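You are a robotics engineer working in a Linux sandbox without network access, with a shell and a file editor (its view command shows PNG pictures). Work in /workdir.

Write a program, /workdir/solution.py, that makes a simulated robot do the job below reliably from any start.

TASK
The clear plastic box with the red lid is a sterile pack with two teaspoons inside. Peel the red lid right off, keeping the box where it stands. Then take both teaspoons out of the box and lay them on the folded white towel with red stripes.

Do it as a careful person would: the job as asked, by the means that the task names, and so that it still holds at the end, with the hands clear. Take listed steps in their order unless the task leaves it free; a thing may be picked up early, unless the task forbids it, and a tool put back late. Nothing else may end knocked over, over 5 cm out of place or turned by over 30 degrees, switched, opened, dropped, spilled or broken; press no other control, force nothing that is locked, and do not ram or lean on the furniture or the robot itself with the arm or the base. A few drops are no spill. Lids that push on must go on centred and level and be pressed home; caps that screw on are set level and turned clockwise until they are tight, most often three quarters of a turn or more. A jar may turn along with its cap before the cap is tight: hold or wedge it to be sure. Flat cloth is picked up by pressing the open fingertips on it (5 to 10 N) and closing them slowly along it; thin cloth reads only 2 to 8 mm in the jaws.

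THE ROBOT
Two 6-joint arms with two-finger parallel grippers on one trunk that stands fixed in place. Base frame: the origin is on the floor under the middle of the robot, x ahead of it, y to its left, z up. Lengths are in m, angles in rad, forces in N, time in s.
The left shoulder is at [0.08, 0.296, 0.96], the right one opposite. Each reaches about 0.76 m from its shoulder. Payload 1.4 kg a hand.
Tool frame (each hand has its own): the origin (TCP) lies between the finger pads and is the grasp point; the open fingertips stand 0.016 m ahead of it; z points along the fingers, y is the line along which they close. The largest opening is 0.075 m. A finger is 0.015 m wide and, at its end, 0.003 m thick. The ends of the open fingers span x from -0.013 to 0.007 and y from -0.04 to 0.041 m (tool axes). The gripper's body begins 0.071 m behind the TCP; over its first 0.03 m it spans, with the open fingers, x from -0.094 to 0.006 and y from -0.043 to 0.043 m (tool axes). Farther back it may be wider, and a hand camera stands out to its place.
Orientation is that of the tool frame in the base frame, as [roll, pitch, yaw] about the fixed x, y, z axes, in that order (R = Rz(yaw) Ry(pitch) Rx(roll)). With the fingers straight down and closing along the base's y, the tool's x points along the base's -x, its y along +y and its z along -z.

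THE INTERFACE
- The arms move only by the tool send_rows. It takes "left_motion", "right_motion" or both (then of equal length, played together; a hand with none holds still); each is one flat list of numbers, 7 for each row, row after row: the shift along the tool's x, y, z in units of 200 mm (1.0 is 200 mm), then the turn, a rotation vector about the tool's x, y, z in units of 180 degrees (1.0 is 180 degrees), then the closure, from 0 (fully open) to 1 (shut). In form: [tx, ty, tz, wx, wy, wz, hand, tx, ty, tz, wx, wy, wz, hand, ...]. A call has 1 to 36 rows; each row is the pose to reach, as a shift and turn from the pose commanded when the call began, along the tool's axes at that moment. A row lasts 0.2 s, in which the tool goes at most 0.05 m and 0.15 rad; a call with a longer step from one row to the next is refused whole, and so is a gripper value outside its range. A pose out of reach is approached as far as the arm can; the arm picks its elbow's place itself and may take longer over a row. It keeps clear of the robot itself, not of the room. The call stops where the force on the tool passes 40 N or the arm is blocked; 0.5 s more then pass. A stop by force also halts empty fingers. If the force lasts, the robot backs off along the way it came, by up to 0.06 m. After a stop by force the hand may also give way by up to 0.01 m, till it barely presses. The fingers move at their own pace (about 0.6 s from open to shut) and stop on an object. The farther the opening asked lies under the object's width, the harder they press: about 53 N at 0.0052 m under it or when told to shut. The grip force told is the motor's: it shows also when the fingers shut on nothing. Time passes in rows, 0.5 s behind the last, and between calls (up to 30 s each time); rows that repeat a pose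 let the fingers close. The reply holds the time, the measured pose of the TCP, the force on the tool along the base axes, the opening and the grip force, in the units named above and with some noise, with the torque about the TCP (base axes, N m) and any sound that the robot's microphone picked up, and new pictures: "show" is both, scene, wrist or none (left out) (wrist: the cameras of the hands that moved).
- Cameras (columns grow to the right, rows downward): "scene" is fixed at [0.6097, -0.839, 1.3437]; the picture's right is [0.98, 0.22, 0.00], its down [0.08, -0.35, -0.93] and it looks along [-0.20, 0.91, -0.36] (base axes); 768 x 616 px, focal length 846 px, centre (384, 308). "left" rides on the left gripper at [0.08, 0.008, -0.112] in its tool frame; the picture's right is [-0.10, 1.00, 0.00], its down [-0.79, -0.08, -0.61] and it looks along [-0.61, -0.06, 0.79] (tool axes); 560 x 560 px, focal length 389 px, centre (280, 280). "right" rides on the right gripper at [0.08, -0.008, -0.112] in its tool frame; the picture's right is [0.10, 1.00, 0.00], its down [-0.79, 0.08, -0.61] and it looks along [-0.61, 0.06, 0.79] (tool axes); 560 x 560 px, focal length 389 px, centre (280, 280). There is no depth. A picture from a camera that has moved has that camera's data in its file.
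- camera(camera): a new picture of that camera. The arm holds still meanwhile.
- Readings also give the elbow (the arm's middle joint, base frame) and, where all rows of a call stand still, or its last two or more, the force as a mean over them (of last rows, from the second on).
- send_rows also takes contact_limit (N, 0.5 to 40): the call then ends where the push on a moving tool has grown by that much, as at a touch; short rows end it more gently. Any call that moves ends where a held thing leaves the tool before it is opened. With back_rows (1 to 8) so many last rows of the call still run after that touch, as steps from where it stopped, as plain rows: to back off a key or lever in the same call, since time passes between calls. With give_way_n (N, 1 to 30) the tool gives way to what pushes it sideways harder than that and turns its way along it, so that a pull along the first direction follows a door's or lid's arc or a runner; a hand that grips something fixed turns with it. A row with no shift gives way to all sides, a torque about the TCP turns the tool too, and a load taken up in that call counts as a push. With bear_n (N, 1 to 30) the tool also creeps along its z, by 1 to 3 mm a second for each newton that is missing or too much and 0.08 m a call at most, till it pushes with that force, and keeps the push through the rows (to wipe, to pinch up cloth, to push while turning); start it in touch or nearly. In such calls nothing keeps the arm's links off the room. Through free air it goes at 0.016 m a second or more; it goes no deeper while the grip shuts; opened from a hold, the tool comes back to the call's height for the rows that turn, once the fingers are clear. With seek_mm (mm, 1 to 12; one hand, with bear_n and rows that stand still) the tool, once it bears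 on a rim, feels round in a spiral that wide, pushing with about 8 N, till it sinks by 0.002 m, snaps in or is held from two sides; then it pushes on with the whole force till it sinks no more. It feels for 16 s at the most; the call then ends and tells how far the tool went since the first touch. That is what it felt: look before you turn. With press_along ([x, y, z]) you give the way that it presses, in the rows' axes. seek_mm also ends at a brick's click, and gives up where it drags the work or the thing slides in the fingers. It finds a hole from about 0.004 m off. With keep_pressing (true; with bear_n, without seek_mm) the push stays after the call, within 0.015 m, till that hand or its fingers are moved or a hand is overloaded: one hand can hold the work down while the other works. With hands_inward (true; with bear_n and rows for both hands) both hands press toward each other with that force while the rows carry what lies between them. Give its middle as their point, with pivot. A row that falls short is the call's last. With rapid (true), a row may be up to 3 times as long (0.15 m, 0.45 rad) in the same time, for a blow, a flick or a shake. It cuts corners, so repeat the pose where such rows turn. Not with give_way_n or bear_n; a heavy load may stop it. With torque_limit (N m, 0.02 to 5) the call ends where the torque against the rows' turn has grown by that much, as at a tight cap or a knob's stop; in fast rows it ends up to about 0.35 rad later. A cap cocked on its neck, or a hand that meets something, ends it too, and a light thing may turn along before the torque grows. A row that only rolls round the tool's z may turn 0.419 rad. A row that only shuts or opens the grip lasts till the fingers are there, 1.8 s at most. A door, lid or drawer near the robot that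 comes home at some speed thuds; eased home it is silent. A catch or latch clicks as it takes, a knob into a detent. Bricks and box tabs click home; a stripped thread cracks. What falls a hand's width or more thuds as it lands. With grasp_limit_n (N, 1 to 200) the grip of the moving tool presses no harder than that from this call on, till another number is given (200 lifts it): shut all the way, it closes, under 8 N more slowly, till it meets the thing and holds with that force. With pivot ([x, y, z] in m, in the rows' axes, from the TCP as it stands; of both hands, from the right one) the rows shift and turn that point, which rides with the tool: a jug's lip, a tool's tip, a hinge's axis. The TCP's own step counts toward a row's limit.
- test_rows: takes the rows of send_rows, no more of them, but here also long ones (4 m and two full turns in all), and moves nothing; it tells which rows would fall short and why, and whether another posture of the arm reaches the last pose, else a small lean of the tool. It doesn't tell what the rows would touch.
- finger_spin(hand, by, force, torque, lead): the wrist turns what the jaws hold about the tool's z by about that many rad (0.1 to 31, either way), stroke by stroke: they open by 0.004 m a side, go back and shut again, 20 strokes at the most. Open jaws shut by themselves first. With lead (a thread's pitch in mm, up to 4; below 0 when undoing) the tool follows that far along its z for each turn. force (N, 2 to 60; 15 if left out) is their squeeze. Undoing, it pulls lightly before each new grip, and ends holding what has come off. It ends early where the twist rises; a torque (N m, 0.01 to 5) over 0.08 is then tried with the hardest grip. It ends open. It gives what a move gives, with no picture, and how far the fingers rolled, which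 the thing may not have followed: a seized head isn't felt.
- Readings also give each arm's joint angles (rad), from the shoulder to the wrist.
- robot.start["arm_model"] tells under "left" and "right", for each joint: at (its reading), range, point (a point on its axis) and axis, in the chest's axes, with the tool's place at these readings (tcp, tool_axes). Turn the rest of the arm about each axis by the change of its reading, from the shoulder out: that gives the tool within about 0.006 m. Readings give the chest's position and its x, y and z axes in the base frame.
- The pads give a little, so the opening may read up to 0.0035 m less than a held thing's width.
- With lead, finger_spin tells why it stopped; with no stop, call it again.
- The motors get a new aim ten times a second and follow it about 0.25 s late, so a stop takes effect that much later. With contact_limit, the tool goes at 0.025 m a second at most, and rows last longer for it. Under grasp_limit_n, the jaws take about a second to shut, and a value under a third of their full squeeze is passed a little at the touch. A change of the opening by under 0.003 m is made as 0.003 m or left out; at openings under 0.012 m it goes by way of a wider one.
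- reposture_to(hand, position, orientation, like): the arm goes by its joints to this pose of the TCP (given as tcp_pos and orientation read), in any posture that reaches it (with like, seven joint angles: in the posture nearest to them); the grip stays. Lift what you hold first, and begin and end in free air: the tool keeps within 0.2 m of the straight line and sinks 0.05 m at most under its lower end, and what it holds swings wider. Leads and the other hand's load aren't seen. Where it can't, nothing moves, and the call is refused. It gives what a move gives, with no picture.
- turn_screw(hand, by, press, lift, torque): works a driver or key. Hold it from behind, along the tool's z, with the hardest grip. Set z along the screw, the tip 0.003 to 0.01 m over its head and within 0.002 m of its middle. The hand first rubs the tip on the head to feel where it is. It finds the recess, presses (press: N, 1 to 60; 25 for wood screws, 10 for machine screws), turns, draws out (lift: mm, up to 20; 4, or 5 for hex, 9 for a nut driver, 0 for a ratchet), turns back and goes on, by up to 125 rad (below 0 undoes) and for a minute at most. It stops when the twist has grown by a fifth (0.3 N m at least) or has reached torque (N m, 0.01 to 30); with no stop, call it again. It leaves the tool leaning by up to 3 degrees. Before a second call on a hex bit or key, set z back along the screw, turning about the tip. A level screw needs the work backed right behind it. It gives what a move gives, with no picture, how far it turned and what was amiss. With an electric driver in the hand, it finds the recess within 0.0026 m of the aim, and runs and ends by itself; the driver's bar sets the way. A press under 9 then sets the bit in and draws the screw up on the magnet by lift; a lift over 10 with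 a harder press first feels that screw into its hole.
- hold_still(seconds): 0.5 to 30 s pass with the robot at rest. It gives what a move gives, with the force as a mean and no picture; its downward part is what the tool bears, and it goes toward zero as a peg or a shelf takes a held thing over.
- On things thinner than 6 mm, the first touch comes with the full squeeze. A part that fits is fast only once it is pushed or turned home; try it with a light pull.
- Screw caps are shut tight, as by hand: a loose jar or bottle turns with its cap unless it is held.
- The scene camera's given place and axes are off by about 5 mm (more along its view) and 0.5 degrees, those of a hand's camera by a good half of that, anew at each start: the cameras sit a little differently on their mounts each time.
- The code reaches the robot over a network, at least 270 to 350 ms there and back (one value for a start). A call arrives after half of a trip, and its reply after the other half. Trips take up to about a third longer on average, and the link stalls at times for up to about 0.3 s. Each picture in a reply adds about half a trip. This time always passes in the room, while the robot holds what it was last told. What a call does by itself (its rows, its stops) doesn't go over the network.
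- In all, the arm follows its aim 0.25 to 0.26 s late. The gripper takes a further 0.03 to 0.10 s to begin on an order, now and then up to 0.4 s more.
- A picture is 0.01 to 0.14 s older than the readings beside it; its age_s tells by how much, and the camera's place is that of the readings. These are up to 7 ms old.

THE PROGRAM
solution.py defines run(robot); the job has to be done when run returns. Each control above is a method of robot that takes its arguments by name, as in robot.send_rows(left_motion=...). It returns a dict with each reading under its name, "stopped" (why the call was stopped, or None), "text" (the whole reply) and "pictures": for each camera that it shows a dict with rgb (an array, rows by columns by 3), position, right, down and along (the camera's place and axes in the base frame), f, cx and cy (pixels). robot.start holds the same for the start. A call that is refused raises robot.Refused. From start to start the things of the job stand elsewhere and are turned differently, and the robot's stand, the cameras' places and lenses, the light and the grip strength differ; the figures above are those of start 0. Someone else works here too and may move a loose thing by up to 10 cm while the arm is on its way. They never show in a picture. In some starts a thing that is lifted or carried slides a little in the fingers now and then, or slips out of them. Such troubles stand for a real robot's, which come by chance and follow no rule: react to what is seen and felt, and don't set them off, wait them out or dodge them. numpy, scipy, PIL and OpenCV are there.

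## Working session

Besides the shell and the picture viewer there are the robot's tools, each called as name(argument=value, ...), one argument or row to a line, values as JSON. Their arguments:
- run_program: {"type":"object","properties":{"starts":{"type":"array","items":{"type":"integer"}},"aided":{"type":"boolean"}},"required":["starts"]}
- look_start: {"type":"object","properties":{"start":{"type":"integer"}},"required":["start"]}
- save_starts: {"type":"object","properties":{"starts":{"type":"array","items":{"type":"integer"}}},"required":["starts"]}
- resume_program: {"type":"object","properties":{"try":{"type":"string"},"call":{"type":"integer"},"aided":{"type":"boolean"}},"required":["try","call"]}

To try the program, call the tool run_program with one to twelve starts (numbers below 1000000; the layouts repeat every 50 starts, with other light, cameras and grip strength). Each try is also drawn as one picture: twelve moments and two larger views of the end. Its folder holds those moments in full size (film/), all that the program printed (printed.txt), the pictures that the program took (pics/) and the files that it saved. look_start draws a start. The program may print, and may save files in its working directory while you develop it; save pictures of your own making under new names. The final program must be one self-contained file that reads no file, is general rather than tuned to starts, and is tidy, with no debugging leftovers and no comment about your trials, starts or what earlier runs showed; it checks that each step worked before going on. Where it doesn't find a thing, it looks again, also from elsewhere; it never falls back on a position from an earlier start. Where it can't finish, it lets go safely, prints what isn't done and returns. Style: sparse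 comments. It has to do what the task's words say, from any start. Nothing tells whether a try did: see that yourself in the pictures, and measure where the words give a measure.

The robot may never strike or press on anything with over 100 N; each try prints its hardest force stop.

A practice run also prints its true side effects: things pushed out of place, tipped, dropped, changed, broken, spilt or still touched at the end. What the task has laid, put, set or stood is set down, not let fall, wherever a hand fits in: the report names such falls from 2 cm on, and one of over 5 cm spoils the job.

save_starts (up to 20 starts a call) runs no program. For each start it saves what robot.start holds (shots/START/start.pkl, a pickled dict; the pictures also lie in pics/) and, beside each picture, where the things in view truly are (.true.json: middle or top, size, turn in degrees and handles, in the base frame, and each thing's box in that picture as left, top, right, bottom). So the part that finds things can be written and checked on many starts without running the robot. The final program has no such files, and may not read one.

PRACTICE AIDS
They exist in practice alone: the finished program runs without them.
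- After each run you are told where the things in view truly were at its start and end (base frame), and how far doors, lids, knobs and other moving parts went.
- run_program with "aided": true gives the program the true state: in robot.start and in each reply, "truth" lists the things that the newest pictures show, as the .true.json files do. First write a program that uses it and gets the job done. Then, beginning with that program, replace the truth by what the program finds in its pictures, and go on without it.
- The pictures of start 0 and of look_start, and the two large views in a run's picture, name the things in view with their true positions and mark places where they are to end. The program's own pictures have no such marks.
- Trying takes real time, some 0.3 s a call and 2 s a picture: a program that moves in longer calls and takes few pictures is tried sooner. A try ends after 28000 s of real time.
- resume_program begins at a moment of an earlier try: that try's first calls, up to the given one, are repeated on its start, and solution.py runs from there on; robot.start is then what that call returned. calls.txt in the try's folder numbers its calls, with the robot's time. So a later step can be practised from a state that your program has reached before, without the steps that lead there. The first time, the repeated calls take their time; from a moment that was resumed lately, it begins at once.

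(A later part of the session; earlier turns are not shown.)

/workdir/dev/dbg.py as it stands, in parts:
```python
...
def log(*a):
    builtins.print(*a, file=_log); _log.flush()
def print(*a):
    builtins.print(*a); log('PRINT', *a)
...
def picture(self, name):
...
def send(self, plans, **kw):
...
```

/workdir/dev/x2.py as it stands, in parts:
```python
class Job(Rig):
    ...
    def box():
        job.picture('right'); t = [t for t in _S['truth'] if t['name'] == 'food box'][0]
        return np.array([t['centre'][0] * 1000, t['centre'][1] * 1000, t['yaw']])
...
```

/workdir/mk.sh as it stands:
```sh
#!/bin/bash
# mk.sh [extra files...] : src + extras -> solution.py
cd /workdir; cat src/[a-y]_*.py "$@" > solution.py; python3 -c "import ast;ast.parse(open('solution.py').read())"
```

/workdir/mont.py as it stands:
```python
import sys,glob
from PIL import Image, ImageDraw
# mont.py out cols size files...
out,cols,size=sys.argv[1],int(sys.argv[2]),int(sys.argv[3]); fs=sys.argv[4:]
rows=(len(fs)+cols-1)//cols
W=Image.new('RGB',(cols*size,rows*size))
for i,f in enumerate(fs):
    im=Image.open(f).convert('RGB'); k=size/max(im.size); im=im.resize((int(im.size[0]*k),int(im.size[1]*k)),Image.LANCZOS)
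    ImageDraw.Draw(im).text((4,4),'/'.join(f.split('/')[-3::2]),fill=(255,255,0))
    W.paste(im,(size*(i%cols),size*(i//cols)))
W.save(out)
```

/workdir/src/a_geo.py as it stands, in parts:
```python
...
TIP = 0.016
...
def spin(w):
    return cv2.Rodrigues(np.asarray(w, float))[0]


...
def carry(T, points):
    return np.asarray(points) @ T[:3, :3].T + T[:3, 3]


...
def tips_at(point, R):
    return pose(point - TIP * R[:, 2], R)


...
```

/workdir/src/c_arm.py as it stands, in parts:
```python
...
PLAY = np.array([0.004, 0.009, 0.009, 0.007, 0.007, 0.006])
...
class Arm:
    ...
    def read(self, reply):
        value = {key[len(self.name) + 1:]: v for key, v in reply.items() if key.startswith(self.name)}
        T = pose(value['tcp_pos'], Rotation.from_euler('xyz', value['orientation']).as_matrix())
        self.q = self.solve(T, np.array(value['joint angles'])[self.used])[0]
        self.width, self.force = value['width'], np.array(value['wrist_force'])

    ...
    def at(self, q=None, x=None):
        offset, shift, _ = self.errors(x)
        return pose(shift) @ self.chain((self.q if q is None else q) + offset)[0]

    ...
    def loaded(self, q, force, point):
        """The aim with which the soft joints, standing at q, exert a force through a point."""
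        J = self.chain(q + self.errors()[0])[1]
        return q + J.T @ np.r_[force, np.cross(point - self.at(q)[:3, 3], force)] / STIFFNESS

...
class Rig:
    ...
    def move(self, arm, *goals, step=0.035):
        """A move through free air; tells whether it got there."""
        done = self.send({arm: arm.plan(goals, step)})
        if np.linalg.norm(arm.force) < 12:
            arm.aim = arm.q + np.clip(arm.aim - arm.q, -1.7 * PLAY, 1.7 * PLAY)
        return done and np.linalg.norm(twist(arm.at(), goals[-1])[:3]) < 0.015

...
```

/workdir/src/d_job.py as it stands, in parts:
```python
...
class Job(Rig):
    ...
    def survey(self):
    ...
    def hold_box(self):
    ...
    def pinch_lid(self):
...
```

```bash
cd /workdir && cat src/d_job.py && cat dev/dbg.py && cat dev/x3.py && cat dev/ld.py && cat lg.sh
```

```text
# The job

class Job(Rig):
    def __init__(self, robot):
        super().__init__(robot)
        self.towel, self.lid = None, None
        self.ground = TopView((0.55, -0.2), (0.3, 0.6), COUNTER, 0.005)
        self.bare = np.zeros(self.ground.xy.shape[:2], bool)

    def first_reachable(self, arm, poses):
        for T in poses:
            if arm.joints_for(T, arm.q) is not None:
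                return T
        raise Trouble(f'the {arm.name} arm cannot reach')

    def look_from(self, arm, base, point, yaw, dip, roll=0.0):
        self.move(arm, self.first_reachable(arm, (base @ pose(point, facing(yaw, dip - less, roll))
                                                  for less in range(0, 30, 4))))
        return self.picture(arm.name)

    def see_counter(self, name, pic):
        self.bare |= bare_counter(self.ground, pic, self.camera(name, pic))

    def see_towel(self, name, pic):
        score, towel = spot_towel(pic, self.camera(name, pic))
        self.score = score
        if score > 0.25:
            self.towel = towel
        return score > 0.25

    def survey(self):
        left, right = self.arms
        self.belief.mean[:2] = 0.5, 0.1
        self.see_lid('scene', self.robot.start['pictures']['scene'])
        y = self.box()[1, 3]
        self.send({arm: arm.plan([backed(arm.at(), up=0.14), pose((0.35, y + side, z), facing(0, 68))])
                   for arm, side, z in ((left, 0.19, 1.04), (right, -0.3, 1.08))})
        for arm in self.arms:
            self.see_fingertips(arm, self.picture(arm.name))
        self.see_lid('right', self.look_from(right, self.box(), (-0.12, -0.12, 0.16), 42, 48))
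        for side in (-0.25, -0.45):
            pic = self.look_from(right, pose(self.box()[:3, 3]), (-0.13, side, 0.19), 0, 66)
            self.see_counter('right', pic)
            if side == -0.25:
                self.see_towel('right', pic)
        self.see_lid('right', self.look_from(right, self.box(), (-0.07, -0.13, 0.12), 75, 25, 90))
        self.see_lid('right', self.look_from(right, self.box(), (-0.055, -0.11, 0.085), 80, 15, 90))
        self.see_lid('left', self.look_from(left, self.box(), (-0.13, 0.03, 0.15), -15, 55))
        self.see_lid('left', self.look_from(left, self.box(), (-0.12, 0.035, 0.115), -20, 25))

    def hold_pose(self, dip, depth, up=0.0):
        """The box is wider than the jaws, so they take its near end aslant: by one long wall and the far bevel."""
        ahead = facing(-22.5, 0)[:, 2]
        return self.box() @ tips_at([-0.049, 0.0055, 0.005 + up] + depth * ahead, facing(-22.5, dip))

    def hold_box(self):
        left, depth = self.left, 0.0
        dip = next(d for d in range(4, 14) if all(left.joints_for(self.hold_pose(d, back), left.q) is not None
                                                  for back in (-0.01, 0)))
        self.dip = dip
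        self.move(left, self.hold_pose(dip + 6, -0.045, 0.04))
        self.move(left, self.hold_pose(dip + 4, -0.035, 0.008), step=0.012)
        self.move(left, self.hold_pose(dip, -0.01, 0.001), step=0.006)
        for _ in range(4):
            self.move(left, self.hold_pose(dip, depth), step=0.003)
            self.jaws(left, 0.059, grasp_limit_n=10)
            if left.width > 0.0668:
                break
            depth += min((0.069 - left.width) / 0.8, 0.006)
            self.jaws(left, OPEN)
        self.jaws(left, 0.059, grasp_limit_n=200)

    def pinch_lid(self):
        right = self.right
        self.see_lid('right', self.picture('right'))
        grip = tips_at([-0.045, -0.0425, 0.058], facing(80, 15, 90))
        right.opening = 0.045
        self.move(right, self.box() @ backed(grip, 0.03, 0.002))
        self.see_lid('right', self.picture('right'))
        self.move(right, self.box() @ grip, step=0.006)
        self.settle(right, self.box() @ grip, 0.002)
        self.jaws(right, 0.0)
        self.lid_in_hand = np.linalg.inv(right.at()) @ self.box() @ pose([0, 0, LID_LOW])

    def peel(self):
        """Pull the lid's corner up while the left hand bears down against it."""
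        left, right = self.arms
        point = carry(self.box(), [-0.06, -0.045, 0.055])
        stand = {arm: arm.q for arm in self.arms}
        for pull in range(3, 14):
            plans = {right: list(np.linspace(right.aim, right.loaded(stand[right], [0, 0, pull], point), 3)[1:])}
            aim = left.loaded(stand[left], [0, 0, -pull - 1], point)
            if np.abs(aim - stand[left]).max() < 0.18:
                plans[left] = list(np.linspace(left.aim, aim, 3)[1:])
            done = self.send(plans)
            rise = {arm: arm.at()[2, 3] - arm.at(stand[arm])[2, 3] for arm in self.arms}
            self.pull = pull
            if not done or left.width < 0.063 or rise[right] - max(rise[left], 0) > 0.016:
                break
        right.aim = right.q + np.clip(right.aim - right.q, -PLAY, PLAY)
        self.send({left: list(np.linspace(left.aim, stand[left], 3)[1:]),
                   right: right.plan([backed(right.at(stand[right]), up=0.035)], 0.008)})

    def lid_spot(self):
        """The nearest patch of bare counter on which the right hand can lay the lid."""
        right, xy = self.right, self.ground.xy
        free = self.bare.copy()
        for T, shape, margin in ((self.towel, TOWEL, 0.012), (self.box(), LID, 0.05)):
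            local = (xy - T[:2, 3]) @ T[:2, :2]
            free &= rounded(local[..., 0], local[..., 1], *shape) > margin
        room = cv2.distanceTransform(free.astype(np.uint8), cv2.DIST_L2, 5) * self.ground.cell
        n = int(0.11 / self.ground.cell)
        X, Y = np.meshgrid(*[np.arange(-n, n + 1) * self.ground.cell] * 2)
        options = []
        for yaw in np.radians(np.arange(-110, 1, 10)):
            x, y = np.cos(yaw) * X + np.sin(yaw) * Y, np.cos(yaw) * Y - np.sin(yaw) * X
            shape = (rounded(x, y, *LID) < 0) | (np.hypot(x + 0.05, y + 0.07) < 0.02)
            gap = cv2.erode(room, shape.astype(np.uint8), borderValue=0)[::2, ::2]
            for p, g in zip(xy[::2, ::2][gap > 0.005], gap[gap > 0.005]):
                options.append((np.linalg.norm(p - self.box()[:2, 3]) - 10 * min(g, 0.03), *p, yaw))
        for _, x, y, yaw in sorted(options)[:1500:3]:
            spot = place(x, y, yaw)
            if all(right.joints_for(T, right.q) is not None for T in self.lid_way(spot)):
                return spot
        raise Trouble('no free place for the lid')

    def lid_way(self, spot):
        """Poses of the hand: over the spot, with the lid's far edge down, with the fingers down, and drawn out."""
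        level = spot @ np.linalg.inv(self.lid_in_hand)
        tips, ahead = carry(level, [0, 0, TIP]), unit(level[:3, 2] * [1, 1, 0])
        R = spin(np.cross([0, 0, 1], ahead) * np.radians(14)) @ level[:3, :3]
        return [backed(level, up=0.055)] + [tips_at(tips + [0, 0, up] - back * ahead, R)
                                            for up, back in ((0.022, 0), (0.005, 0), (0.008, 0.03), (0.07, 0.05))]

    def lay_lid(self):
        right = self.right
        self.lid = self.lid_spot()
        over, edge, down, out, clear = self.lid_way(self.lid)
        aside = pose(self.box()[:3, 1] * -0.1) @ right.at()
        self.move(right, aside, over, step=0.025)
        self.move(right, edge, step=0.008)
        self.jaws(right, 0.0, grasp_limit_n=5)
        self.move(right, down, step=0.004)
        self.jaws(right, 0.026, grasp_limit_n=200)
        self.move(right, out, step=0.006)
        self.move(right, clear)

    def release_box(self):
        left = self.left
        self.jaws(left, OPEN)
        self.move(left, self.hold_pose(self.dip + 4, -0.035, 0.008), step=0.008)
        self.move(left, self.hold_pose(self.dip + 6, -0.045, 0.04), self.box() @ pose((-0.12, 0.03, 0.13), facing(-15, 35)))


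# ---- development only ----
import builtins, traceback, pickle, os
np.set_printoptions(precision=1, suppress=True, linewidth=200)
_log = open('log.txt', 'w')
def log(*a):
    builtins.print(*a, file=_log); _log.flush()
def print(*a):
    builtins.print(*a); log('PRINT', *a)
_S = dict(n=0, told={}, states={}, rig=None)
def _truth(reply):
    k = 0
    for t in reply.get('truth') or []:
        if t['name'] in ('lid', 'food box', 'teaspoon', 'folded tea towel') and (t['centre'][2] > 0.8 or t['centre'][2] < 0.5):
            s = f"{t['name'].split()[-1]} {t['centre']} y{t['yaw']:.0f} t{t['tilt']}"
            if s not in _S['told'].get('last', ()): k += 1; yield s
def _state(g):
    return dict(mean=g.belief.mean.copy(), cov=g.belief.cov.copy(), arms=[(a.aim.copy(), a.opening) for a in g.arms],
                extra={k: v for k, v in g.__dict__.items() if k not in ('robot', 'reply', 'belief', 'left', 'right', 'arms')})
def _note(self, reply):
    _S['n'] += 1; _S['rig'] = self
    new = list(_truth(reply)); _S['told']['last'] = (list(_S['told'].get('last', ())) + new)[-12:]
    _S['new'] = new; _S['truth'] = reply.get('truth')
_take = Rig.take
def take(self, reply):
    _note(self, reply); _take(self, reply)
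Rig.take = take
def picture(self, name):
    _S['states'][_S['n']] = _state(self)
    reply = self.robot.camera(camera=name); _note(self, reply); p = reply['pictures'][name]
    _S.setdefault('pics', []).append(dict(n=_S['n'], name=name, C=self.camera(name, p), box=self.box(), truth=reply.get('truth'), at=[a.at() for a in self.arms], width=[a.width for a in self.arms],
                                          q=[a.q for a in self.arms], pic=p, why=traceback.extract_stack()[-2].name))
    if name != 'scene':
        a = self.left if name == 'left' else self.right
        d = np.linalg.norm((a.chain(a.q)[0] @ a.mount)[:3, 3] - p['position']) * 1000
        if d > 1.6: log(f'      camera crept {d:.1f}')
    if _S['new']: log('      T:', '; '.join(_S['new']))
    return p
Rig.picture = picture
_send = Rig.send
def send(self, plans, **kw):
    _S['states'][_S['n']] = _state(self)
    ok = _send(self, plans, **kw); r = self.reply; Bi = np.linalg.inv(self.box())
    who = [f.name for f in traceback.extract_stack()[-4:-1]]
    for a in plans:
        T = Bi @ a.at()
        log(f"#{_S['n']} [{r['time']:.1f}] {who[-2]}/{who[-1]} {a.name[0].upper()} tip={(T[:3,3]+TIP*T[:3,2])*1000} dip={-np.degrees(np.arcsin(T[2,2])):.0f} lead={twist(a.at(), a.at(a.aim))[:3]*1000} F={a.force} w={a.width*1000:.1f} g={r[a.name+'_grasp_force']:.0f} {(r['stopped'] or '')[:90]}")
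    for l in r['text'].split('\n'):
        if l.startswith('heard'): log('     ', l)
    if _S['new']: log('      T:', '; '.join(_S['new']))
    return ok
Rig.send = send
_see = Rig.see_lid
def see_lid(self, name, pic):
    before = self.box(); ok = _see(self, name, pic); a = self.left if name == 'left' else self.right
    log(f"   see_lid {name} {ok} share={self.share:.2f} chi={self.belief.chi:.1f} box={self.belief.mean[:2]*1000} {np.degrees(self.belief.mean[2]):.1f} off={np.degrees(a.errors()[0])} sh={a.errors()[1]*1000} m={a.errors()[2][:3]*1000}")
    return ok
Rig.see_lid = see_lid
_tips = Rig.see_fingertips
def see_fingertips(self, arm, pic):
    ok = _tips(self, arm, pic); log('   tips', arm.name, ok, arm.errors()[2][:3] * 1000); return ok
Rig.see_fingertips = see_fingertips
def variant():
    f = '/workdir/dev/variant.txt'; v = open(f).read().split()
    open(f, 'w').write(' '.join(v[1:] or v)); return v[0]
def restore(cls, robot, folder, call):
    st = pickle.load(open(f'/workdir/runs/{folder}/state.pkl', 'rb'))
    now = robot.start; robot.start = {**st['start'], **now}
    g = cls(robot); s = st['states'][call]
    g.belief.mean, g.belief.cov = s['mean'], s['cov']; g.__dict__.update(s['extra'])
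    for a, (aim, opening) in zip(g.arms, s['arms']): a.aim, a.opening = aim, opening
    _S['n'] = call
    return g
_run = run
def run(robot):
    try:
        _run(robot)
    except Exception:
        log(traceback.format_exc()); builtins.print(traceback.format_exc()[-400:])
    if _S['rig']:
        _S['states'][_S['n']] = _state(_S['rig'])
        pickle.dump(dict(states=_S['states'], pics=_S.get('pics'), start={k: v for k, v in robot.start.items() if k != 'pictures'}), open('state.pkl', 'wb'))


def run(robot):
    job = Job(robot); left, right = job.arms
    job.survey()
    log('towel', job.towel[:2, 3] * 1000, np.degrees(yaw_of(job.towel)), job.score)
    job.hold_box()
    w = left.width
    job.pinch_lid()
    job.peel()
    builtins.print('dip', job.dip, 'width', w, left.width, 'pull', job.pull)
    job.picture('right')
    job.release_box() if 0 else None
    job.lay_lid()
    job.picture('right')
    right.opening = OPEN
    job.move(right, backed(right.at(), up=0.05), pose((0.33, -0.38, 1.07), facing(30, 60)))
    job.picture('right')
    job.release_box()
    for p, yaw, dip in (((-0.06, 0.0, 0.15), 0, 65), ((0.0, 0.0, 0.13), 0, 62), ((0.04, 0.0, 0.11), 0, 60), ((0.0, 0.0, 0.075), 0, 60)):
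        job.look_from(left, job.box(), p, yaw, dip)
    job.move(left, backed(left.at(), up=0.06))
    d = job.towel[:2, 3] - [0.06, 0.3]; yaw = np.arctan2(d[1], d[0])
    job.see_towel('left', job.look_from(left, place(*job.towel[:2, 3], yaw), (-0.06, 0, 0.13), 0, 60))
    log('towel', job.towel[:2, 3] * 1000, np.degrees(yaw_of(job.towel)), job.score)
import pickle, json, glob, os, sys, time
from PIL import Image
for f in sorted(glob.glob('/workdir/src/[a-y]_*.py')): exec(compile(open(f).read(), f, 'exec'))
np.set_printoptions(precision=3, suppress=True, linewidth=170)
def load(f):
    p=json.load(open(f.replace('.png','.json'))); p['rgb']=np.array(Image.open(f).convert('RGB')); return p
def shot(st):
    s=pickle.load(open(f'/workdir/shots/{st}/start.pkl','rb')); tr=json.load(open(f'/workdir/shots/{st}/pics/000_scene.true.json'))['things']
    return s,tr
class Fake:
    def __init__(s,start): s.start=start
def sheet(ims,cols,out='/workdir/pics/m.png'):
    h=max(i.shape[0] for i in ims); w=max(i.shape[1] for i in ims); rows=(len(ims)+cols-1)//cols
    W=np.zeros((rows*h,cols*w,3),'u1')
    for k,i in enumerate(ims):
        if i.ndim==2: i=np.dstack([i]*3)
        W[k//cols*h:k//cols*h+i.shape[0],k%cols*w:k%cols*w+i.shape[1]]=i
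    Image.fromarray(W).save(out)
#!/bin/bash
sed 's/teaspoon[^;]*\(; \|$\)//g' $1/log.txt | grep -v 'T: *$' | tail -${2:-30} | cut -c1-${3:-190}
```

```bash
cd /workdir && ./lg.sh runs/022_start3 75 200; ls runs/022_start3/pics | tail -30
```

```text
   see_lid left True share=0.93 chi=4.8 box=[552.2 128.8] -0.3 off=[ 0.2 -0.1 -0.  -1.8 -0.5  1.6] sh=[-5.9  2.  -1.1] m=[0.8 1.3 6.8]
towel [ 464. -196.] -24.000000000000004 0.6105442643165588
#18 [25.0] hold_box/move L tip=[-91.   22.1  43.3] dip=10 lead=[-1.3  1.9 -3.9] F=[-1.3 -1.5  2.5] w=74.9 g=0 
#19 [26.6] hold_box/move L tip=[-82.5  18.9  10.3] dip=9 lead=[-1.6  0.1 -2.7] F=[-1.3  0.   3. ] w=74.9 g=0 
#20 [28.6] hold_box/move L tip=[-56.7   8.6   9.2] dip=3 lead=[ 0.6 -1.  -2.3] F=[-3.3  2.8  2.2] w=74.9 g=0 
#21 [30.3] hold_box/move L tip=[-47.3   4.5   8.8] dip=3 lead=[-0.1 -0.  -6.3] F=[-3.   1.7  1.7] w=74.9 g=0 
#22 [31.9] hold_box/jaws L tip=[-47.2   4.3   7.9] dip=3 lead=[-0.1  0.1 -4.7] F=[-1.4  0.5  2.7] w=68.4 g=13 
      T: box [0.551, 0.131, 0.93] y-1 t0; lid [0.551, 0.131, 0.959] y-1 t0
#23 [33.1] hold_box/jaws L tip=[-47.1   4.3   7.9] dip=3 lead=[-0.2  0.1 -4.7] F=[-2.1  1.3  2. ] w=67.7 g=54 
   see_lid right True share=0.74 chi=3.0 box=[552.4 128.7] -0.3 off=[ 0.3 -0.  -0.1  0.2  2.7  0.1] sh=[-1.5  5.1 -2.1] m=[0.2 0.2 2.5]
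#25 [35.0] pinch_lid/move R tip=[-51.8 -69.7  67.5] dip=15 lead=[ 3.6  1.3 -0.8] F=[-4.5 -1.7 -0.3] w=45.0 g=0 
      T: box [0.551, 0.131, 0.93] y0 t0; lid [0.551, 0.131, 0.959] y0 t0
   see_lid right True share=0.79 chi=6.6 box=[552.2 128.9] -0.1 off=[ 0.2  0.  -0.   0.2  2.5 -0.1] sh=[-1.3  4.9 -1.5] m=[0.3 0.  2.4]
#27 [37.8] pinch_lid/move R tip=[-46.1 -42.2  59.6] dip=15 lead=[ 2.8  2.4 -2.6] F=[-4.  -2.2  1.9] w=45.0 g=0 
#28 [39.6] pinch_lid/jaws R tip=[-44.3 -41.8  59.2] dip=15 lead=[ 0.5  1.8 -3. ] F=[-4.  -2.8  0.6] w=16.9 g=57 
      T: lid [0.551, 0.131, 0.96] y0 t0
#29 [40.9] run/peel R tip=[-43.9 -42.2  61.1] dip=15 lead=[ 0.   2.3 19.5] F=[ 6.4  1.8 -3.4] w=16.9 g=58 
#29 [40.9] run/peel L tip=[-47.3   4.1   6.6] dip=4 lead=[-13.3   5.8 -38.5] F=[-0.1  0.6  3.7] w=67.7 g=53 
#30 [42.1] run/peel R tip=[-43.8 -42.3  61.1] dip=15 lead=[-0.2  2.9 26.6] F=[ 1.5  0.8 -3.4] w=16.9 g=58 
#30 [42.1] run/peel L tip=[-47.6   3.6   6.3] dip=4 lead=[-17.1   8.  -47.9] F=[1.  0.2 1.5] w=67.3 g=53 
      T: box [0.551, 0.131, 0.931] y0 t0; 
#31 [43.2] run/peel R tip=[-43.4 -41.5  64.3] dip=14 lead=[-0.9  2.7 30.7] F=[-2.  -1.3 -4.2] w=16.6 g=58 
#31 [43.2] run/peel L tip=[-47.7   4.    5.6] dip=4 lead=[-21.3   9.4 -56.7] F=[-0.5  1.2  6.3] w=67.0 g=51 
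      heard: pop
      T: box [0.551, 0.132, 0.93] y0 t0; towel [0.472, -0.194, 0.908] y-26 t0; lid [0.552, 0.132, 0.962] y0 t1
#32 [44.4] run/peel R tip=[-43.2 -42.   64.5] dip=14 lead=[-1.4  3.5 37.6] F=[-5.1 -0.9 -4.7] w=16.6 g=58 
#32 [44.4] run/peel L tip=[-47.8   4.4   5.2] dip=4 lead=[-25.9  11.  -65.6] F=[0.4 0.6 5.1] w=67.0 g=50 
      T: box [0.551, 0.131, 0.93] y0 t0; lid [0.551, 0.132, 0.962] y0 t1
#33 [45.6] run/peel R tip=[-43.6 -41.5  65.3] dip=14 lead=[-1.4  3.4 43.9] F=[ 1.5  1.2 -6.5] w=16.6 g=58 
#34 [46.8] run/peel R tip=[-43.5 -41.4  65.6] dip=14 lead=[-2.1  3.5 50.6] F=[-0.5 -0.5 -8.2] w=16.6 g=58 
#35 [48.0] run/peel R tip=[-42.9 -41.7  66.9] dip=14 lead=[-3.4  4.  56.4] F=[ 0.7  0.7 -8.6] w=16.6 g=58 
      T: box [0.552, 0.132, 0.931] y0 t1; lid [0.552, 0.132, 0.963] y0 t1
#36 [49.1] run/peel R tip=[-42.9 -41.3  68.7] dip=13 lead=[-4.2  3.8 61.6] F=[ 2.9  1.3 -8.8] w=16.6 g=59 
      T: box [0.553, 0.131, 0.932] y0 t2; lid [0.552, 0.132, 0.964] y0 t1
#37 [51.1] run/peel R tip=[-44.7 -38.8 114.2] dip=8 lead=[0. 0. 0.] F=[-0.3  0.1 -0.5] w=16.6 g=58 stopped in row 2 (left hand): the held thing left the tool; the commanded pose is now the 
      T: box [0.564, 0.122, 0.93] y0 t0; towel [0.472, -0.194, 0.908] y-26 t0; lid [0.548, 0.137, 1.02] y2 t6
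#38 [52.7] run/peel L tip=[-48.4   3.6   4.2] dip=4 lead=[1.4 0.3 3.6] F=[ 0.1  0.4 -2.1] w=58.3 g=0 
#38 [52.7] run/peel R tip=[-44.6 -41.7  92.2] dip=15 lead=[0.5 1.8 6.6] F=[ 0.6 -0.8 -2.1] w=16.6 g=57 
      T: lid [0.551, 0.132, 0.989] y0 t3
#40 [57.1] lay_lid/move R tip=[  19.2 -190.6   58.5] dip=15 lead=[-1.2 -0.3 -1.4] F=[ 4.   0.9 -0.2] w=16.2 g=58 
      T: lid [0.629, -0.078, 0.957] y-60 t3
#41 [58.9] lay_lid/move R tip=[  25.5 -190.9   39.6] dip=27 lead=[ -3.8  -0.2 -11.1] F=[-4.3 -0.8  2.9] w=16.2 g=58 
      T: lid [0.633, -0.078, 0.929] y-61 t15
#42 [60.1] lay_lid/jaws R tip=[  25.  -190.2   39.7] dip=27 lead=[-1.3 -0.2 -7.2] F=[-3.6 -0.9  0.3] w=17.3 g=7 
      T: lid [0.633, -0.078, 0.928] y-61 t15
#43 [62.5] lay_lid/move R tip=[  24.1 -187.8   30.5] dip=26 lead=[ -6.8  -2.1 -23.1] F=[-1.  -1.1  3.8] w=17.3 g=9 
      T: lid [0.634, -0.077, 0.924] y-61 t13
#44 [63.9] lay_lid/jaws R tip=[  20.9 -188.7   20.7] dip=28 lead=[-2.5 -0.8 -7.4] F=[-0.5 -1.   1.5] w=26.3 g=0 
      T: lid [0.63, -0.079, 0.919] y-61 t2
#45 [66.0] lay_lid/move R tip=[  -6.9 -201.8   16.9] dip=28 lead=[-2.1 -2.2  1.7] F=[3.3 1.5 0. ] w=26.3 g=0 
      T: towel [0.458, -0.202, 0.908] y-23 t0; lid [0.629, -0.08, 0.918] y-61 t0
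#46 [67.4] lay_lid/move R tip=[ -28.5 -208.2   70.8] dip=30 lead=[ 1.6  0.9 13.5] F=[-0.1  0.1 -2.6] w=26.3 g=0 
      T: box [0.564, 0.122, 0.93] y0 t0
#48 [72.5] run/move R tip=[-213.3 -506.8  156.7] dip=61 lead=[-3.4 -0.4  3.7] F=[ 0.2  0.3 -4. ] w=74.9 g=0 
#50 [74.2] release_box/jaws L tip=[-48.1   4.1   4.3] dip=4 lead=[ 1.1 -0.2  3.5] F=[0.4 0.1 1.1] w=74.9 g=0 
#51 [76.3] release_box/move L tip=[-84.9  20.    5.2] dip=10 lead=[0.9 0.1 6.3] F=[ 1.   0.1 -6.2] w=74.9 g=0 
#52 [78.7] release_box/move L tip=[-106.7   26.1  116.1] dip=36 lead=[ 0.  -0.5  3.7] F=[-4.8  3.8 -4. ] w=74.9 g=0 
#53 [80.7] look_from/move L tip=[-51.   -0.1 134.8] dip=61 lead=[ 0.1  2.7 -0.6] F=[ 1.  -0.5  1.2] w=74.9 g=0 
#55 [82.6] look_from/move L tip=[ 11.3   0.5 112.5] dip=55 lead=[2.1 1.9 3.7] F=[ 6.1 -3.2  3.5] w=74.9 g=0 
#57 [84.4] look_from/move L tip=[50.7  0.  83.5] dip=53 lead=[-0.9  1.6 10.9] F=[ 6.4 -2.8  1.7] w=74.9 g=0 
#59 [86.2] look_from/move L tip=[ 5.3 -0.1 55. ] dip=60 lead=[ 1.5 -3.1  8.2] F=[-8.2  3.6 -4.7] w=74.9 g=0 
Traceback (most recent call last):
  File "solution.py", line 780, in run
    _run(robot)
    ~~~~^^^^^^^
  File "solution.py", line 699, in run
    job.move(left, backed(left.at(), up=0.06))
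    ~~~~~~~~^^^^^^^^^^^^^^^^^^^^^^^^^^^^^^^^^^
  File "solution.py", line 460, in move
    done = self.send({arm: arm.plan(goals, step)})
                           ~~~~~~~~^^^^^^^^^^^^^
  File "solution.py", line 402, in plan
    raise Trouble(f'a pose is out of reach of the {self.name} arm')
<run_path>.Trouble: a pose is out of reach of the left arm

008_right.json
008_right.png
011_right.json
011_right.png
013_right.json
013_right.png
016_right.json
016_right.png
018_left.json
018_left.png
021_left.json
021_left.png
029_right.json
029_right.png
032_right.json
032_right.png
048_right.json
048_right.png
058_right.json
058_right.png
061_right.json
061_right.png
067_left.json
067_left.png
069_left.json
069_left.png
072_left.json
072_left.png
074_left.json
074_left.png
```

```bash
cd /workdir && grep -c "heard: pop" runs/*/log.txt 2>/dev/null | grep -v ":0"; grep -h "heard" runs/*/log.txt | sort | uniq -c; ./lg.sh runs/022_start9 200 170 | sed -n '/pinch_lid\/move/,/lay_lid\/move/p' | head -50
```

```text
runs/016_start5/log.txt:2
runs/016_start7/log.txt:2
runs/016_start9/log.txt:2
runs/019_start3/log.txt:1
runs/022_start3/log.txt:1
runs/022_start9/log.txt:1
      3       heard: pop
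      6      ['heard: pop']
#25 [35.9] pinch_lid/move R tip=[-48.3 -69.3  66.6] dip=15 lead=[0.  1.1 0.6] F=[-4.1 -2.3  0.1] w=44.9 g=0 
   see_lid right True share=0.84 chi=5.9 box=[499.3 180.2] -0.0 off=[ 0.1 -0.1 -0.1  1.   2.1  2. ] sh=[-1.7  4.4 -2. ] m=[-0.6 -2.  -2.5]
#27 [38.5] pinch_lid/move R tip=[-45.4 -42.4  61.3] dip=15 lead=[ 1.6  2.6 -4.4] F=[-4.  -3.3  1. ] w=44.9 g=0 
#28 [39.7] pinch_lid/settle R tip=[-43.1 -43.2  58.6] dip=15 lead=[ 0.4  0.8 -3.2] F=[-4.2 -2.3  1. ] w=44.9 g=0 
#29 [40.9] pinch_lid/settle R tip=[-44.  -41.8  59.5] dip=15 lead=[-2.1 -0.1 -0.1] F=[0.9 0.4 0. ] w=44.9 g=0 
#30 [42.3] pinch_lid/jaws R tip=[-43.9 -41.7  59.6] dip=15 lead=[-2.2 -0.2 -0.1] F=[1.9 0.7 0. ] w=16.8 g=55 
      T: box [0.501, 0.18, 0.93] y0 t0; lid [0.501, 0.18, 0.959] y0 t0
#31 [43.5] run/peel R tip=[-43.3 -42.1  60.6] dip=14 lead=[ 0.5  3.1 22.3] F=[ 0.1  0.3 -2.8] w=16.8 g=55 
#31 [43.5] run/peel L tip=[-46.5   3.3   4.8] dip=5 lead=[-13.4   4.4 -32.4] F=[-0.5  1.3  7. ] w=69.9 g=50 
#32 [44.7] run/peel R tip=[-43.6 -41.8  61.4] dip=14 lead=[ 0.9  3.5 29.3] F=[-3.  -2.2 -4.7] w=16.8 g=55 
#32 [44.7] run/peel L tip=[-47.    3.7   4.7] dip=5 lead=[-16.8   5.2 -40.5] F=[ 0.1 -0.8  0.2] w=69.6 g=49 
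      T: lid [0.501, 0.18, 0.96] y0 t0
#33 [45.9] run/peel R tip=[-43.5 -41.2  66.1] dip=14 lead=[ 0.7  3.5 32.5] F=[-1.6 -2.3 -4.6] w=16.5 g=55 
#33 [45.9] run/peel L tip=[-47.1   4.7   4. ] dip=5 lead=[-20.9   5.5 -47.9] F=[ 1.2 -0.2  4.6] w=69.0 g=45 
      heard: pop
      T: box [0.501, 0.18, 0.931] y1 t1; lid [0.501, 0.181, 0.964] y0 t0
#34 [47.7] run/peel R tip=[-42.8 -41.4  66.8] dip=13 lead=[-0.2  4.2 39.6] F=[-1.3 -0.6 -5.4] w=16.5 g=55 
#34 [47.7] run/peel L tip=[-47.2   4.7   3.5] dip=5 lead=[-25.3   6.7 -55.5] F=[ 0.3 -0.1  5. ] w=68.4 g=53 
      T: box [0.502, 0.18, 0.932] y1 t2; towel [0.462, -0.094, 0.908] y136 t0; lid [0.501, 0.181, 0.964] y0 t1
#35 [48.9] run/peel R tip=[-43.1 -41.1  67.5] dip=13 lead=[-0.1  4.4 46.6] F=[ 2.4  0.7 -6.9] w=16.5 g=55 
#36 [50.1] run/peel R tip=[-42.8 -41.2  68. ] dip=13 lead=[-0.7  4.8 53.8] F=[-1.6 -2.3 -6.8] w=16.5 g=55 
      T: lid [0.502, 0.181, 0.965] y0 t1
#37 [51.9] run/peel R tip=[-41.4 -41.2  70.9] dip=13 lead=[-2.7  5.1 58.7] F=[-0.3 -1.7 -7.3] w=16.5 g=55 
      T: box [0.504, 0.179, 0.934] y1 t4; lid [0.503, 0.181, 0.968] y0 t1
#38 [53.1] run/peel R tip=[-41.4 -41.   71.7] dip=13 lead=[-3.3  5.1 65.7] F=[  1.9   0.3 -10.5] w=16.5 g=55 
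#39 [54.3] run/peel R tip=[-41.3 -41.   71.9] dip=13 lead=[-4.2  5.2 73.1] F=[ 0.6  0.2 -9.5] w=16.5 g=55 
#40 [55.6] run/peel R tip=[-41.  -40.5  73.8] dip=12 lead=[-5.4  4.7 78.9] F=[-1.4 -1.5 -9.8] w=16.5 g=55 
      T: box [0.504, 0.179, 0.936] y1 t4; lid [0.503, 0.181, 0.97] y0 t1
#41 [56.8] run/peel R tip=[-41.  -40.6  75. ] dip=12 lead=[-6.4  4.7 85.4] F=[  1.6   0.6 -12.2] w=16.5 g=55 
      T: towel [0.462, -0.094, 0.908] y136 t0
#42 [59.0] run/peel L tip=[-46.2   1.2   7.4] dip=4 lead=[0. 0. 0.] F=[0.8 0.5 0.7] w=58.6 g=0 stopped in row 4 (left hand): the held thing left the tool; the commanded p
#42 [59.0] run/peel R tip=[-47.2 -42.2 165.5] dip=6 lead=[0. 0. 0.] F=[0.6 0.3 0.1] w=16.2 g=55 stopped in row 4 (left hand): the held thing left the tool; the commanded 
      T: box [0.515, 0.151, 0.938] y2 t6; lid [0.495, 0.181, 1.074] y1 t8
#44 [64.3] lay_lid/move R tip=[  79.7 -172.3   63.8] dip=14 lead=[ 2.8 -0.  -2.4] F=[-4.8 -3.7  1.8] w=16.2 g=55 
```

```bash
cd /workdir && python3 mont.py pics/m.png 3 460 runs/022_start3/pics/032_right.png runs/022_start3/pics/048_right.png runs/022_start3/pics/067_left.png runs/022_start3/pics/069_left.png runs/022_start3/pics/072_left.png runs/022_start3/pics/074_left.png
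```

```text
(no output)
```

View /workdir/pics/m.png

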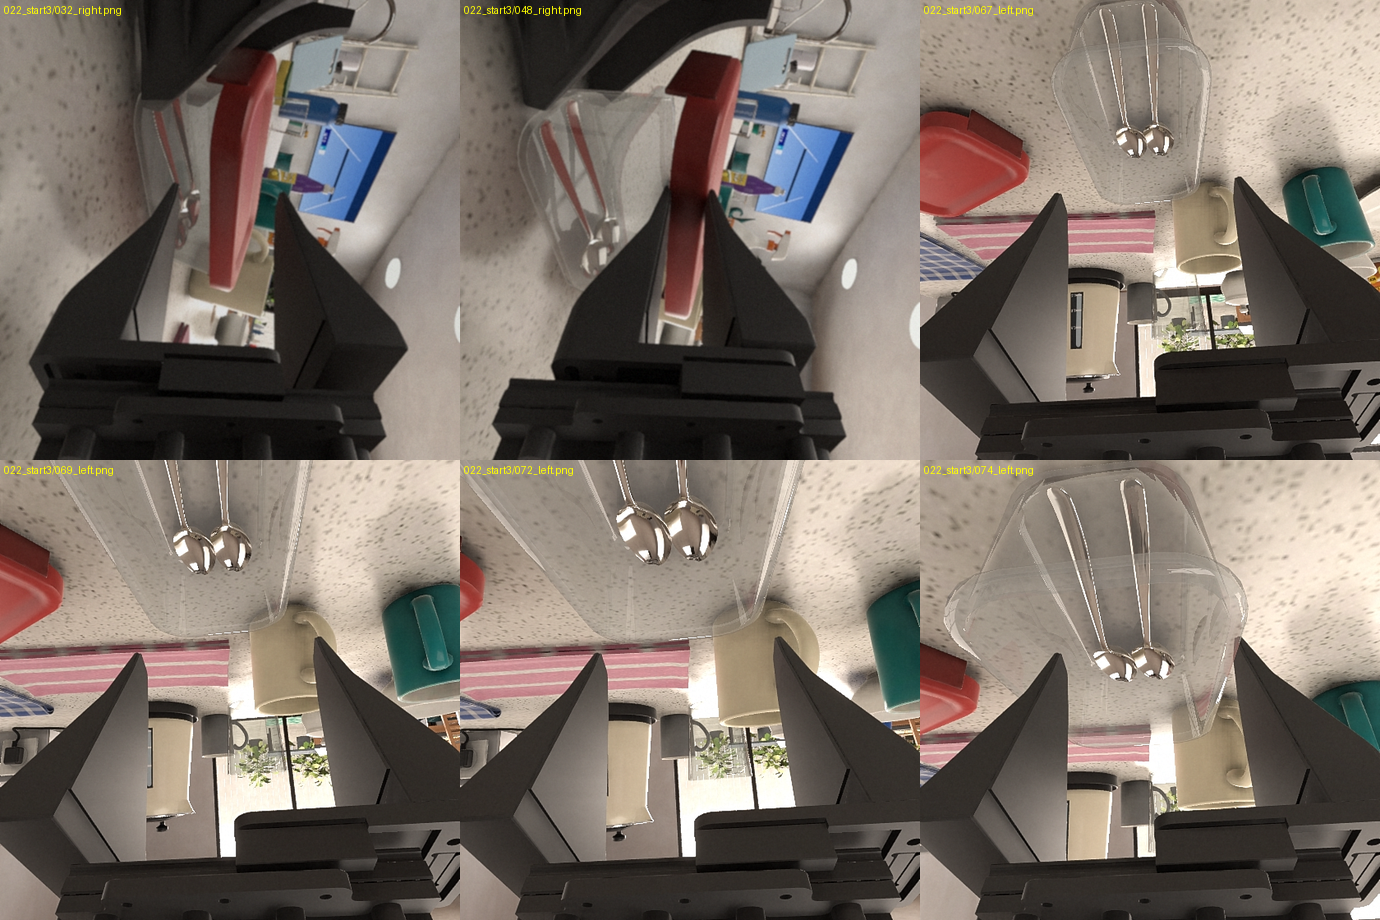

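```bash
cd /workdir && sed -i "s/if k not in ('robot', 'reply', 'belief', 'left', 'right', 'arms')})/if k not in ('robot', 'reply', 'belief', 'left', 'right', 'arms', 'ground')})/" dev/dbg.py && python3 - <<'E'
import re
s=open('/workdir/dev/dbg.py').read()
s=s.replace("extra={k: v for k, v in g.__dict__.items()","extra={k: copy.deepcopy(v) for k, v in g.__dict__.items()").replace("import builtins, traceback, pickle, os","import builtins, traceback, pickle, os, copy")
open('/workdir/dev/dbg.py','w').write(s)
E
grep -B3 -A3 "heard" runs/016_start9/log.txt | cut -c1-200 | head -20;  grep -B3 -A4 "heard" runs/016_start5/log.txt | cut -c1-200 | head -12; grep -B3 -A4 "heard" runs/016_start7/log.txt | cut -c1-200 | head -12; cat runs/022_start3/calls.txt | sed -n 28,34p | cut -c1-200
```

```text
[42.6] both right p=[-44.9 -58.6  64.1] lead=[ 0.2  2.8 15.2] F=[-0.9 -1.2 -2.8] w=0.0165 g=55.0 
     e [ 0.002  -0.0115 -0.0099 -0.0294 -0.0131  0.0145] q [ 0.5413  0.7196  1.5877 -0.3485  0.7059  1.228 ]
[44.6] both left p=[-67.1  12.6   4.4] lead=[-27.7   7.4 -59.2] F=[-0.6 -0.1  6.9] w=0.0667 g=48.2 
     ['heard: pop']
      T: food box [0.501, 0.179, 0.931] y2 t1; teaspoon [0.501, 0.192, 0.912] y2 t18; teaspoon [0.502, 0.166, 0.912] y3 t16; lid [0.501, 0.18, 0.97] y2 t1
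     e [-0.0001  0.0389  0.029   0.1669  0.0012 -0.0207] q [ 0.2153  0.2443  2.8549 -1.4431  1.3909 -0.0167]
[44.6] both right p=[-44.8 -57.4  73.7] lead=[ 0.7  3.9 29.7] F=[ 4.4  2.5 -5.6] w=0.0165 g=54.9 
     ['heard: pop']
     e [ 0.0026 -0.0262 -0.0196 -0.0485 -0.0177  0.0165] q [ 0.5407  0.7138  1.5835 -0.3742  0.6914  1.2394]
[45.0] both right p=[-41.6 -55.6  72.4] lead=[-2.2  3.  27.4] F=[-1.2 -0.2 -5. ] w=0.0166 g=52.3 
     e [ 0.0022 -0.0284 -0.0179 -0.0326 -0.0339  0.0233] q [ 0.4594  0.6235  1.7313 -0.4546  0.6483  1.2333]
[46.9] both left p=[-72.9  14.9   2.7] lead=[-32.2  18.8 -71.1] F=[-0.2  0.3  8.5] w=0.0562 g=47.5 
     ['heard: pop']
      T: food box [0.512, 0.124, 0.937] y0 t6; teaspoon [0.513, 0.135, 0.917] y0 t13; teaspoon [0.513, 0.11, 0.919] y1 t12; lid [0.511, 0.127, 0.968] y0 t7
     e [-0.0026  0.0421  0.0346  0.2087  0.002  -0.043 ] q [ 0.4605  0.2602  2.8031 -1.4381  1.6656 -0.042 ]
[46.9] both right p=[-42.1 -55.1  77.6] lead=[-2.2  3.8 43. ] F=[ 1.2 -0.6 -7. ] w=0.0162 g=52.1 
     ['heard: pop']
     e [ 0.0025 -0.0444 -0.0275 -0.0604 -0.0424  0.0313] q [ 0.459   0.6206  1.7279 -0.4673  0.6362  1.2389]
[44.5] both right p=[-45.9 -58.8  64.1] lead=[ 0.   2.  11.5] F=[-1.3 -0.1 -2.1] w=0.017 g=55.1 
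     e [ 0.0019 -0.0114 -0.0075 -0.0208 -0.0141  0.01  ] q [ 0.3549  0.5602  1.8416 -0.3739  0.5403  1.1429]
[46.7] both left p=[-65.9   8.8   3.9] lead=[-26.9  16.7 -65.9] F=[-1.7 -0.3  7.5] w=0.0649 g=49.7 
     ['heard: pop']
      T: food box [0.502, 0.081, 0.931] y0 t0; teaspoon [0.502, 0.094, 0.911] y1 t18; teaspoon [0.502, 0.069, 0.912] y1 t16; lid [0.502, 0.082, 0.962] y0 t1
     e [ 0.0038  0.0425  0.0325  0.1767  0.0048 -0.0103] q [ 0.542   0.3585  2.6542 -1.2956  1.7197  0.0283]
[46.7] both right p=[-45.1 -58.5  68.7] lead=[-0.4  3.5 25.4] F=[-0.4 -0.9 -4.7] w=0.0167 g=55.1 
     ['heard: pop']
     e [ 0.0035 -0.0282 -0.0159 -0.0409 -0.0274  0.0163] q [ 0.3533  0.5593  1.8377 -0.3903  0.5298  1.1498]
28 39.6 s send_rows
29 40.9 s send_rows
30 42.1 s send_rows
31 43.2 s send_rows
32 44.4 s send_rows
33 45.6 s send_rows
34 46.8 s send_rows
```

```bash
cd /workdir && cat > dev/x4.py <<'E'


def pop(self):
    left, right = self.arms
    point = carry(self.box(), [-0.06, -0.045, 0.055])
    self.stand = stand = [arm.q for arm in self.arms]
    self.pinch = right.at()
    for pull in range(3, 12):
        plans = {right: list(np.linspace(right.aim, right.loaded(stand[1], [0, 0, pull], point), 3)[1:])}
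        aim = left.loaded(stand[0], [0, 0, -pull - 1], point)
        if np.abs(aim - stand[0]).max() < 0.18:
            plans[left] = list(np.linspace(left.aim, aim, 3)[1:])
        done = self.send(plans)
        self.pull = pull
        if 'pop' in self.reply['text'] or not done: break
    log({k: v for k, v in self.reply.items() if k not in ('pictures', 'truth', 'text') and not k.startswith(('left', 'right'))})
    log(self.reply['text'])

def free(self):
    left, right = self.arms
    point = carry(self.box(), [-0.06, -0.045, 0.055])
    tips = carry(self.pinch, [0, 0, TIP]); R = self.pinch[:3, :3]; B = self.box()[:3, :3]
    right.aim = right.q + np.clip(right.aim - right.q, -PLAY, PLAY)
    self.send({left: list(np.linspace(left.aim, left.loaded(self.stand[0], [0, 0, -4], point), 3)[1:]), right: [right.aim]})
    for tilt, out, up in ((5, 0, 0.004), (10, 0, 0.004), (10, 0.004, 0.005), (10, 0.008, 0.012), (10, 0.01, 0.022), (5, 0.012, 0.035)):
        self.move(right, tips_at(tips + B @ [0, -out, up], spin(B[:, 0] * np.radians(tilt)) @ R), step=0.004)
        self.picture('right')
    self.send({left: list(np.linspace(left.aim, self.stand[0], 3)[1:])})

def run(robot):
    job = Job(robot); left, right = job.arms
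    job.survey()
    job.hold_box()
    w = left.width
    job.pinch_lid()
    pop(job)
    free(job)
    builtins.print('dip', job.dip, 'width', w, left.width, 'pull', job.pull)
E
./mk.sh dev/x4.py dev/dbg.py
```

```text
(no output)
```

run_program(
  starts=[3,9],
  aided=true,
)

```text
start 3: the program ran to its end; ended at 57 s after 46 calls; force stops 0; side effects: food box is still touched; food box/cap is still touched; picture: runs/023_start3/film.png
truly, at the start (base frame, m): food box middle [0.55, 0.13, 0.93], turned 0.0 degrees; teaspoon middle [0.55, 0.142, 0.912], turned 1.0 degrees; folded tea towel middle [0.472, -0.194, 0.908], turned -26.0 degrees; teaspoon middle [0.55, 0.118, 0.911], turned 1.0 degrees; lid middle [0.55, 0.13, 0.959], turned 0.0 degrees; teaspoon middle [0.562, 0.375, 0.719], turned 0.0 degrees; cutlery drawer middle [0.623, 0.406, 0.726], slid to 0.0 (shut 0.0, open 0.42); turner middle [0.67, 0.233, 0.718], turned 0.0 degrees; cutlery tray middle [0.64, 0.49, 0.733], turned -90.0 degrees; wooden spoon middle [0.67, 0.295, 0.716], turned 0.0 degrees; mug middle [0.72, 0.315, 0.947], turned -150.0 degrees; crockery cupboard door middle [0.427, -0.182, 0.475], turned to 0.0 degrees (shut 0.0, open 100.0)
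truly, at the end (base frame, m): food box middle [0.552, 0.13, 0.93], turned -1.0 degrees; teaspoon middle [0.552, 0.142, 0.911], turned 0.0 degrees; folded tea towel middle [0.472, -0.194, 0.908], turned -26.0 degrees; teaspoon middle [0.552, 0.117, 0.911], turned 0.0 degrees; lid middle [0.548, 0.123, 1.007], turned 0.0 degrees; mug middle [0.73, 0.19, 0.947], turned 160.0 degrees; mug middle [0.72, 0.315, 0.947], turned -150.0 degrees; dish cloth middle [0.835, -0.035, 0.906], its own corners [[0.742, -0.178, 0.903], [0.748, -0.178, 0.909], [0.78, 0.122, 0.909], [0.777, 0.121, 0.903]], 52% lying open; side plate middle [0.77, 0.485, 0.91], turned -90.0 degrees
truly, parts that move: cutlery drawer slides from 0 (shut) to 420 (open) mm: 0 at the start, 0 to 0 on the way, 0 at the end; crockery cupboard door turns from 0 (shut) to 100 (open) degrees: 0 at the start, 0 to 0 on the way, 0 at the end
dip 4 width 0.068 0.0673 pull 5

start 9: the program ran to its end; ended at 60 s after 47 calls; force stops 0; side effects: food box is still touched; food box/cap is still touched; picture: runs/023_start9/film.png
truly, at the start (base frame, m): food box middle [0.5, 0.18, 0.93], turned 0.0 degrees; teaspoon middle [0.5, 0.192, 0.912], turned 1.0 degrees; folded tea towel middle [0.462, -0.094, 0.908], turned 136.0 degrees; teaspoon middle [0.5, 0.168, 0.911], turned 1.0 degrees; lid middle [0.5, 0.18, 0.959], turned 0.0 degrees; cutlery drawer middle [0.573, 0.456, 0.726], slid to 0.0 (shut 0.0, open 0.42); mug middle [0.67, 0.365, 0.947], turned -150.0 degrees; mug middle [0.68, 0.24, 0.947], turned 160.0 degrees
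truly, at the end (base frame, m): food box middle [0.502, 0.18, 0.931], turned 0.0 degrees; teaspoon middle [0.502, 0.193, 0.912], turned 1.0 degrees; folded tea towel middle [0.462, -0.094, 0.908], turned 136.0 degrees; teaspoon middle [0.502, 0.168, 0.912], turned 1.0 degrees; lid middle [0.497, 0.171, 1.003], turned 1.0 degrees; mug middle [0.68, 0.24, 0.947], turned 160.0 degrees; mug middle [0.67, 0.365, 0.947], turned -150.0 degrees; dish cloth middle [0.785, 0.015, 0.906], its own corners [[0.692, -0.128, 0.903], [0.698, -0.128, 0.909], [0.73, 0.172, 0.909], [0.727, 0.171, 0.903]], 52% lying open; side plate middle [0.72, 0.535, 0.91], turned -90.0 degrees
truly, parts that move: cutlery drawer slides from 0 (shut) to 420 (open) mm: 0 at the start, 0 to 0 on the way, 0 at the end
dip 5 width 0.0699 0.0676 pull 5
```

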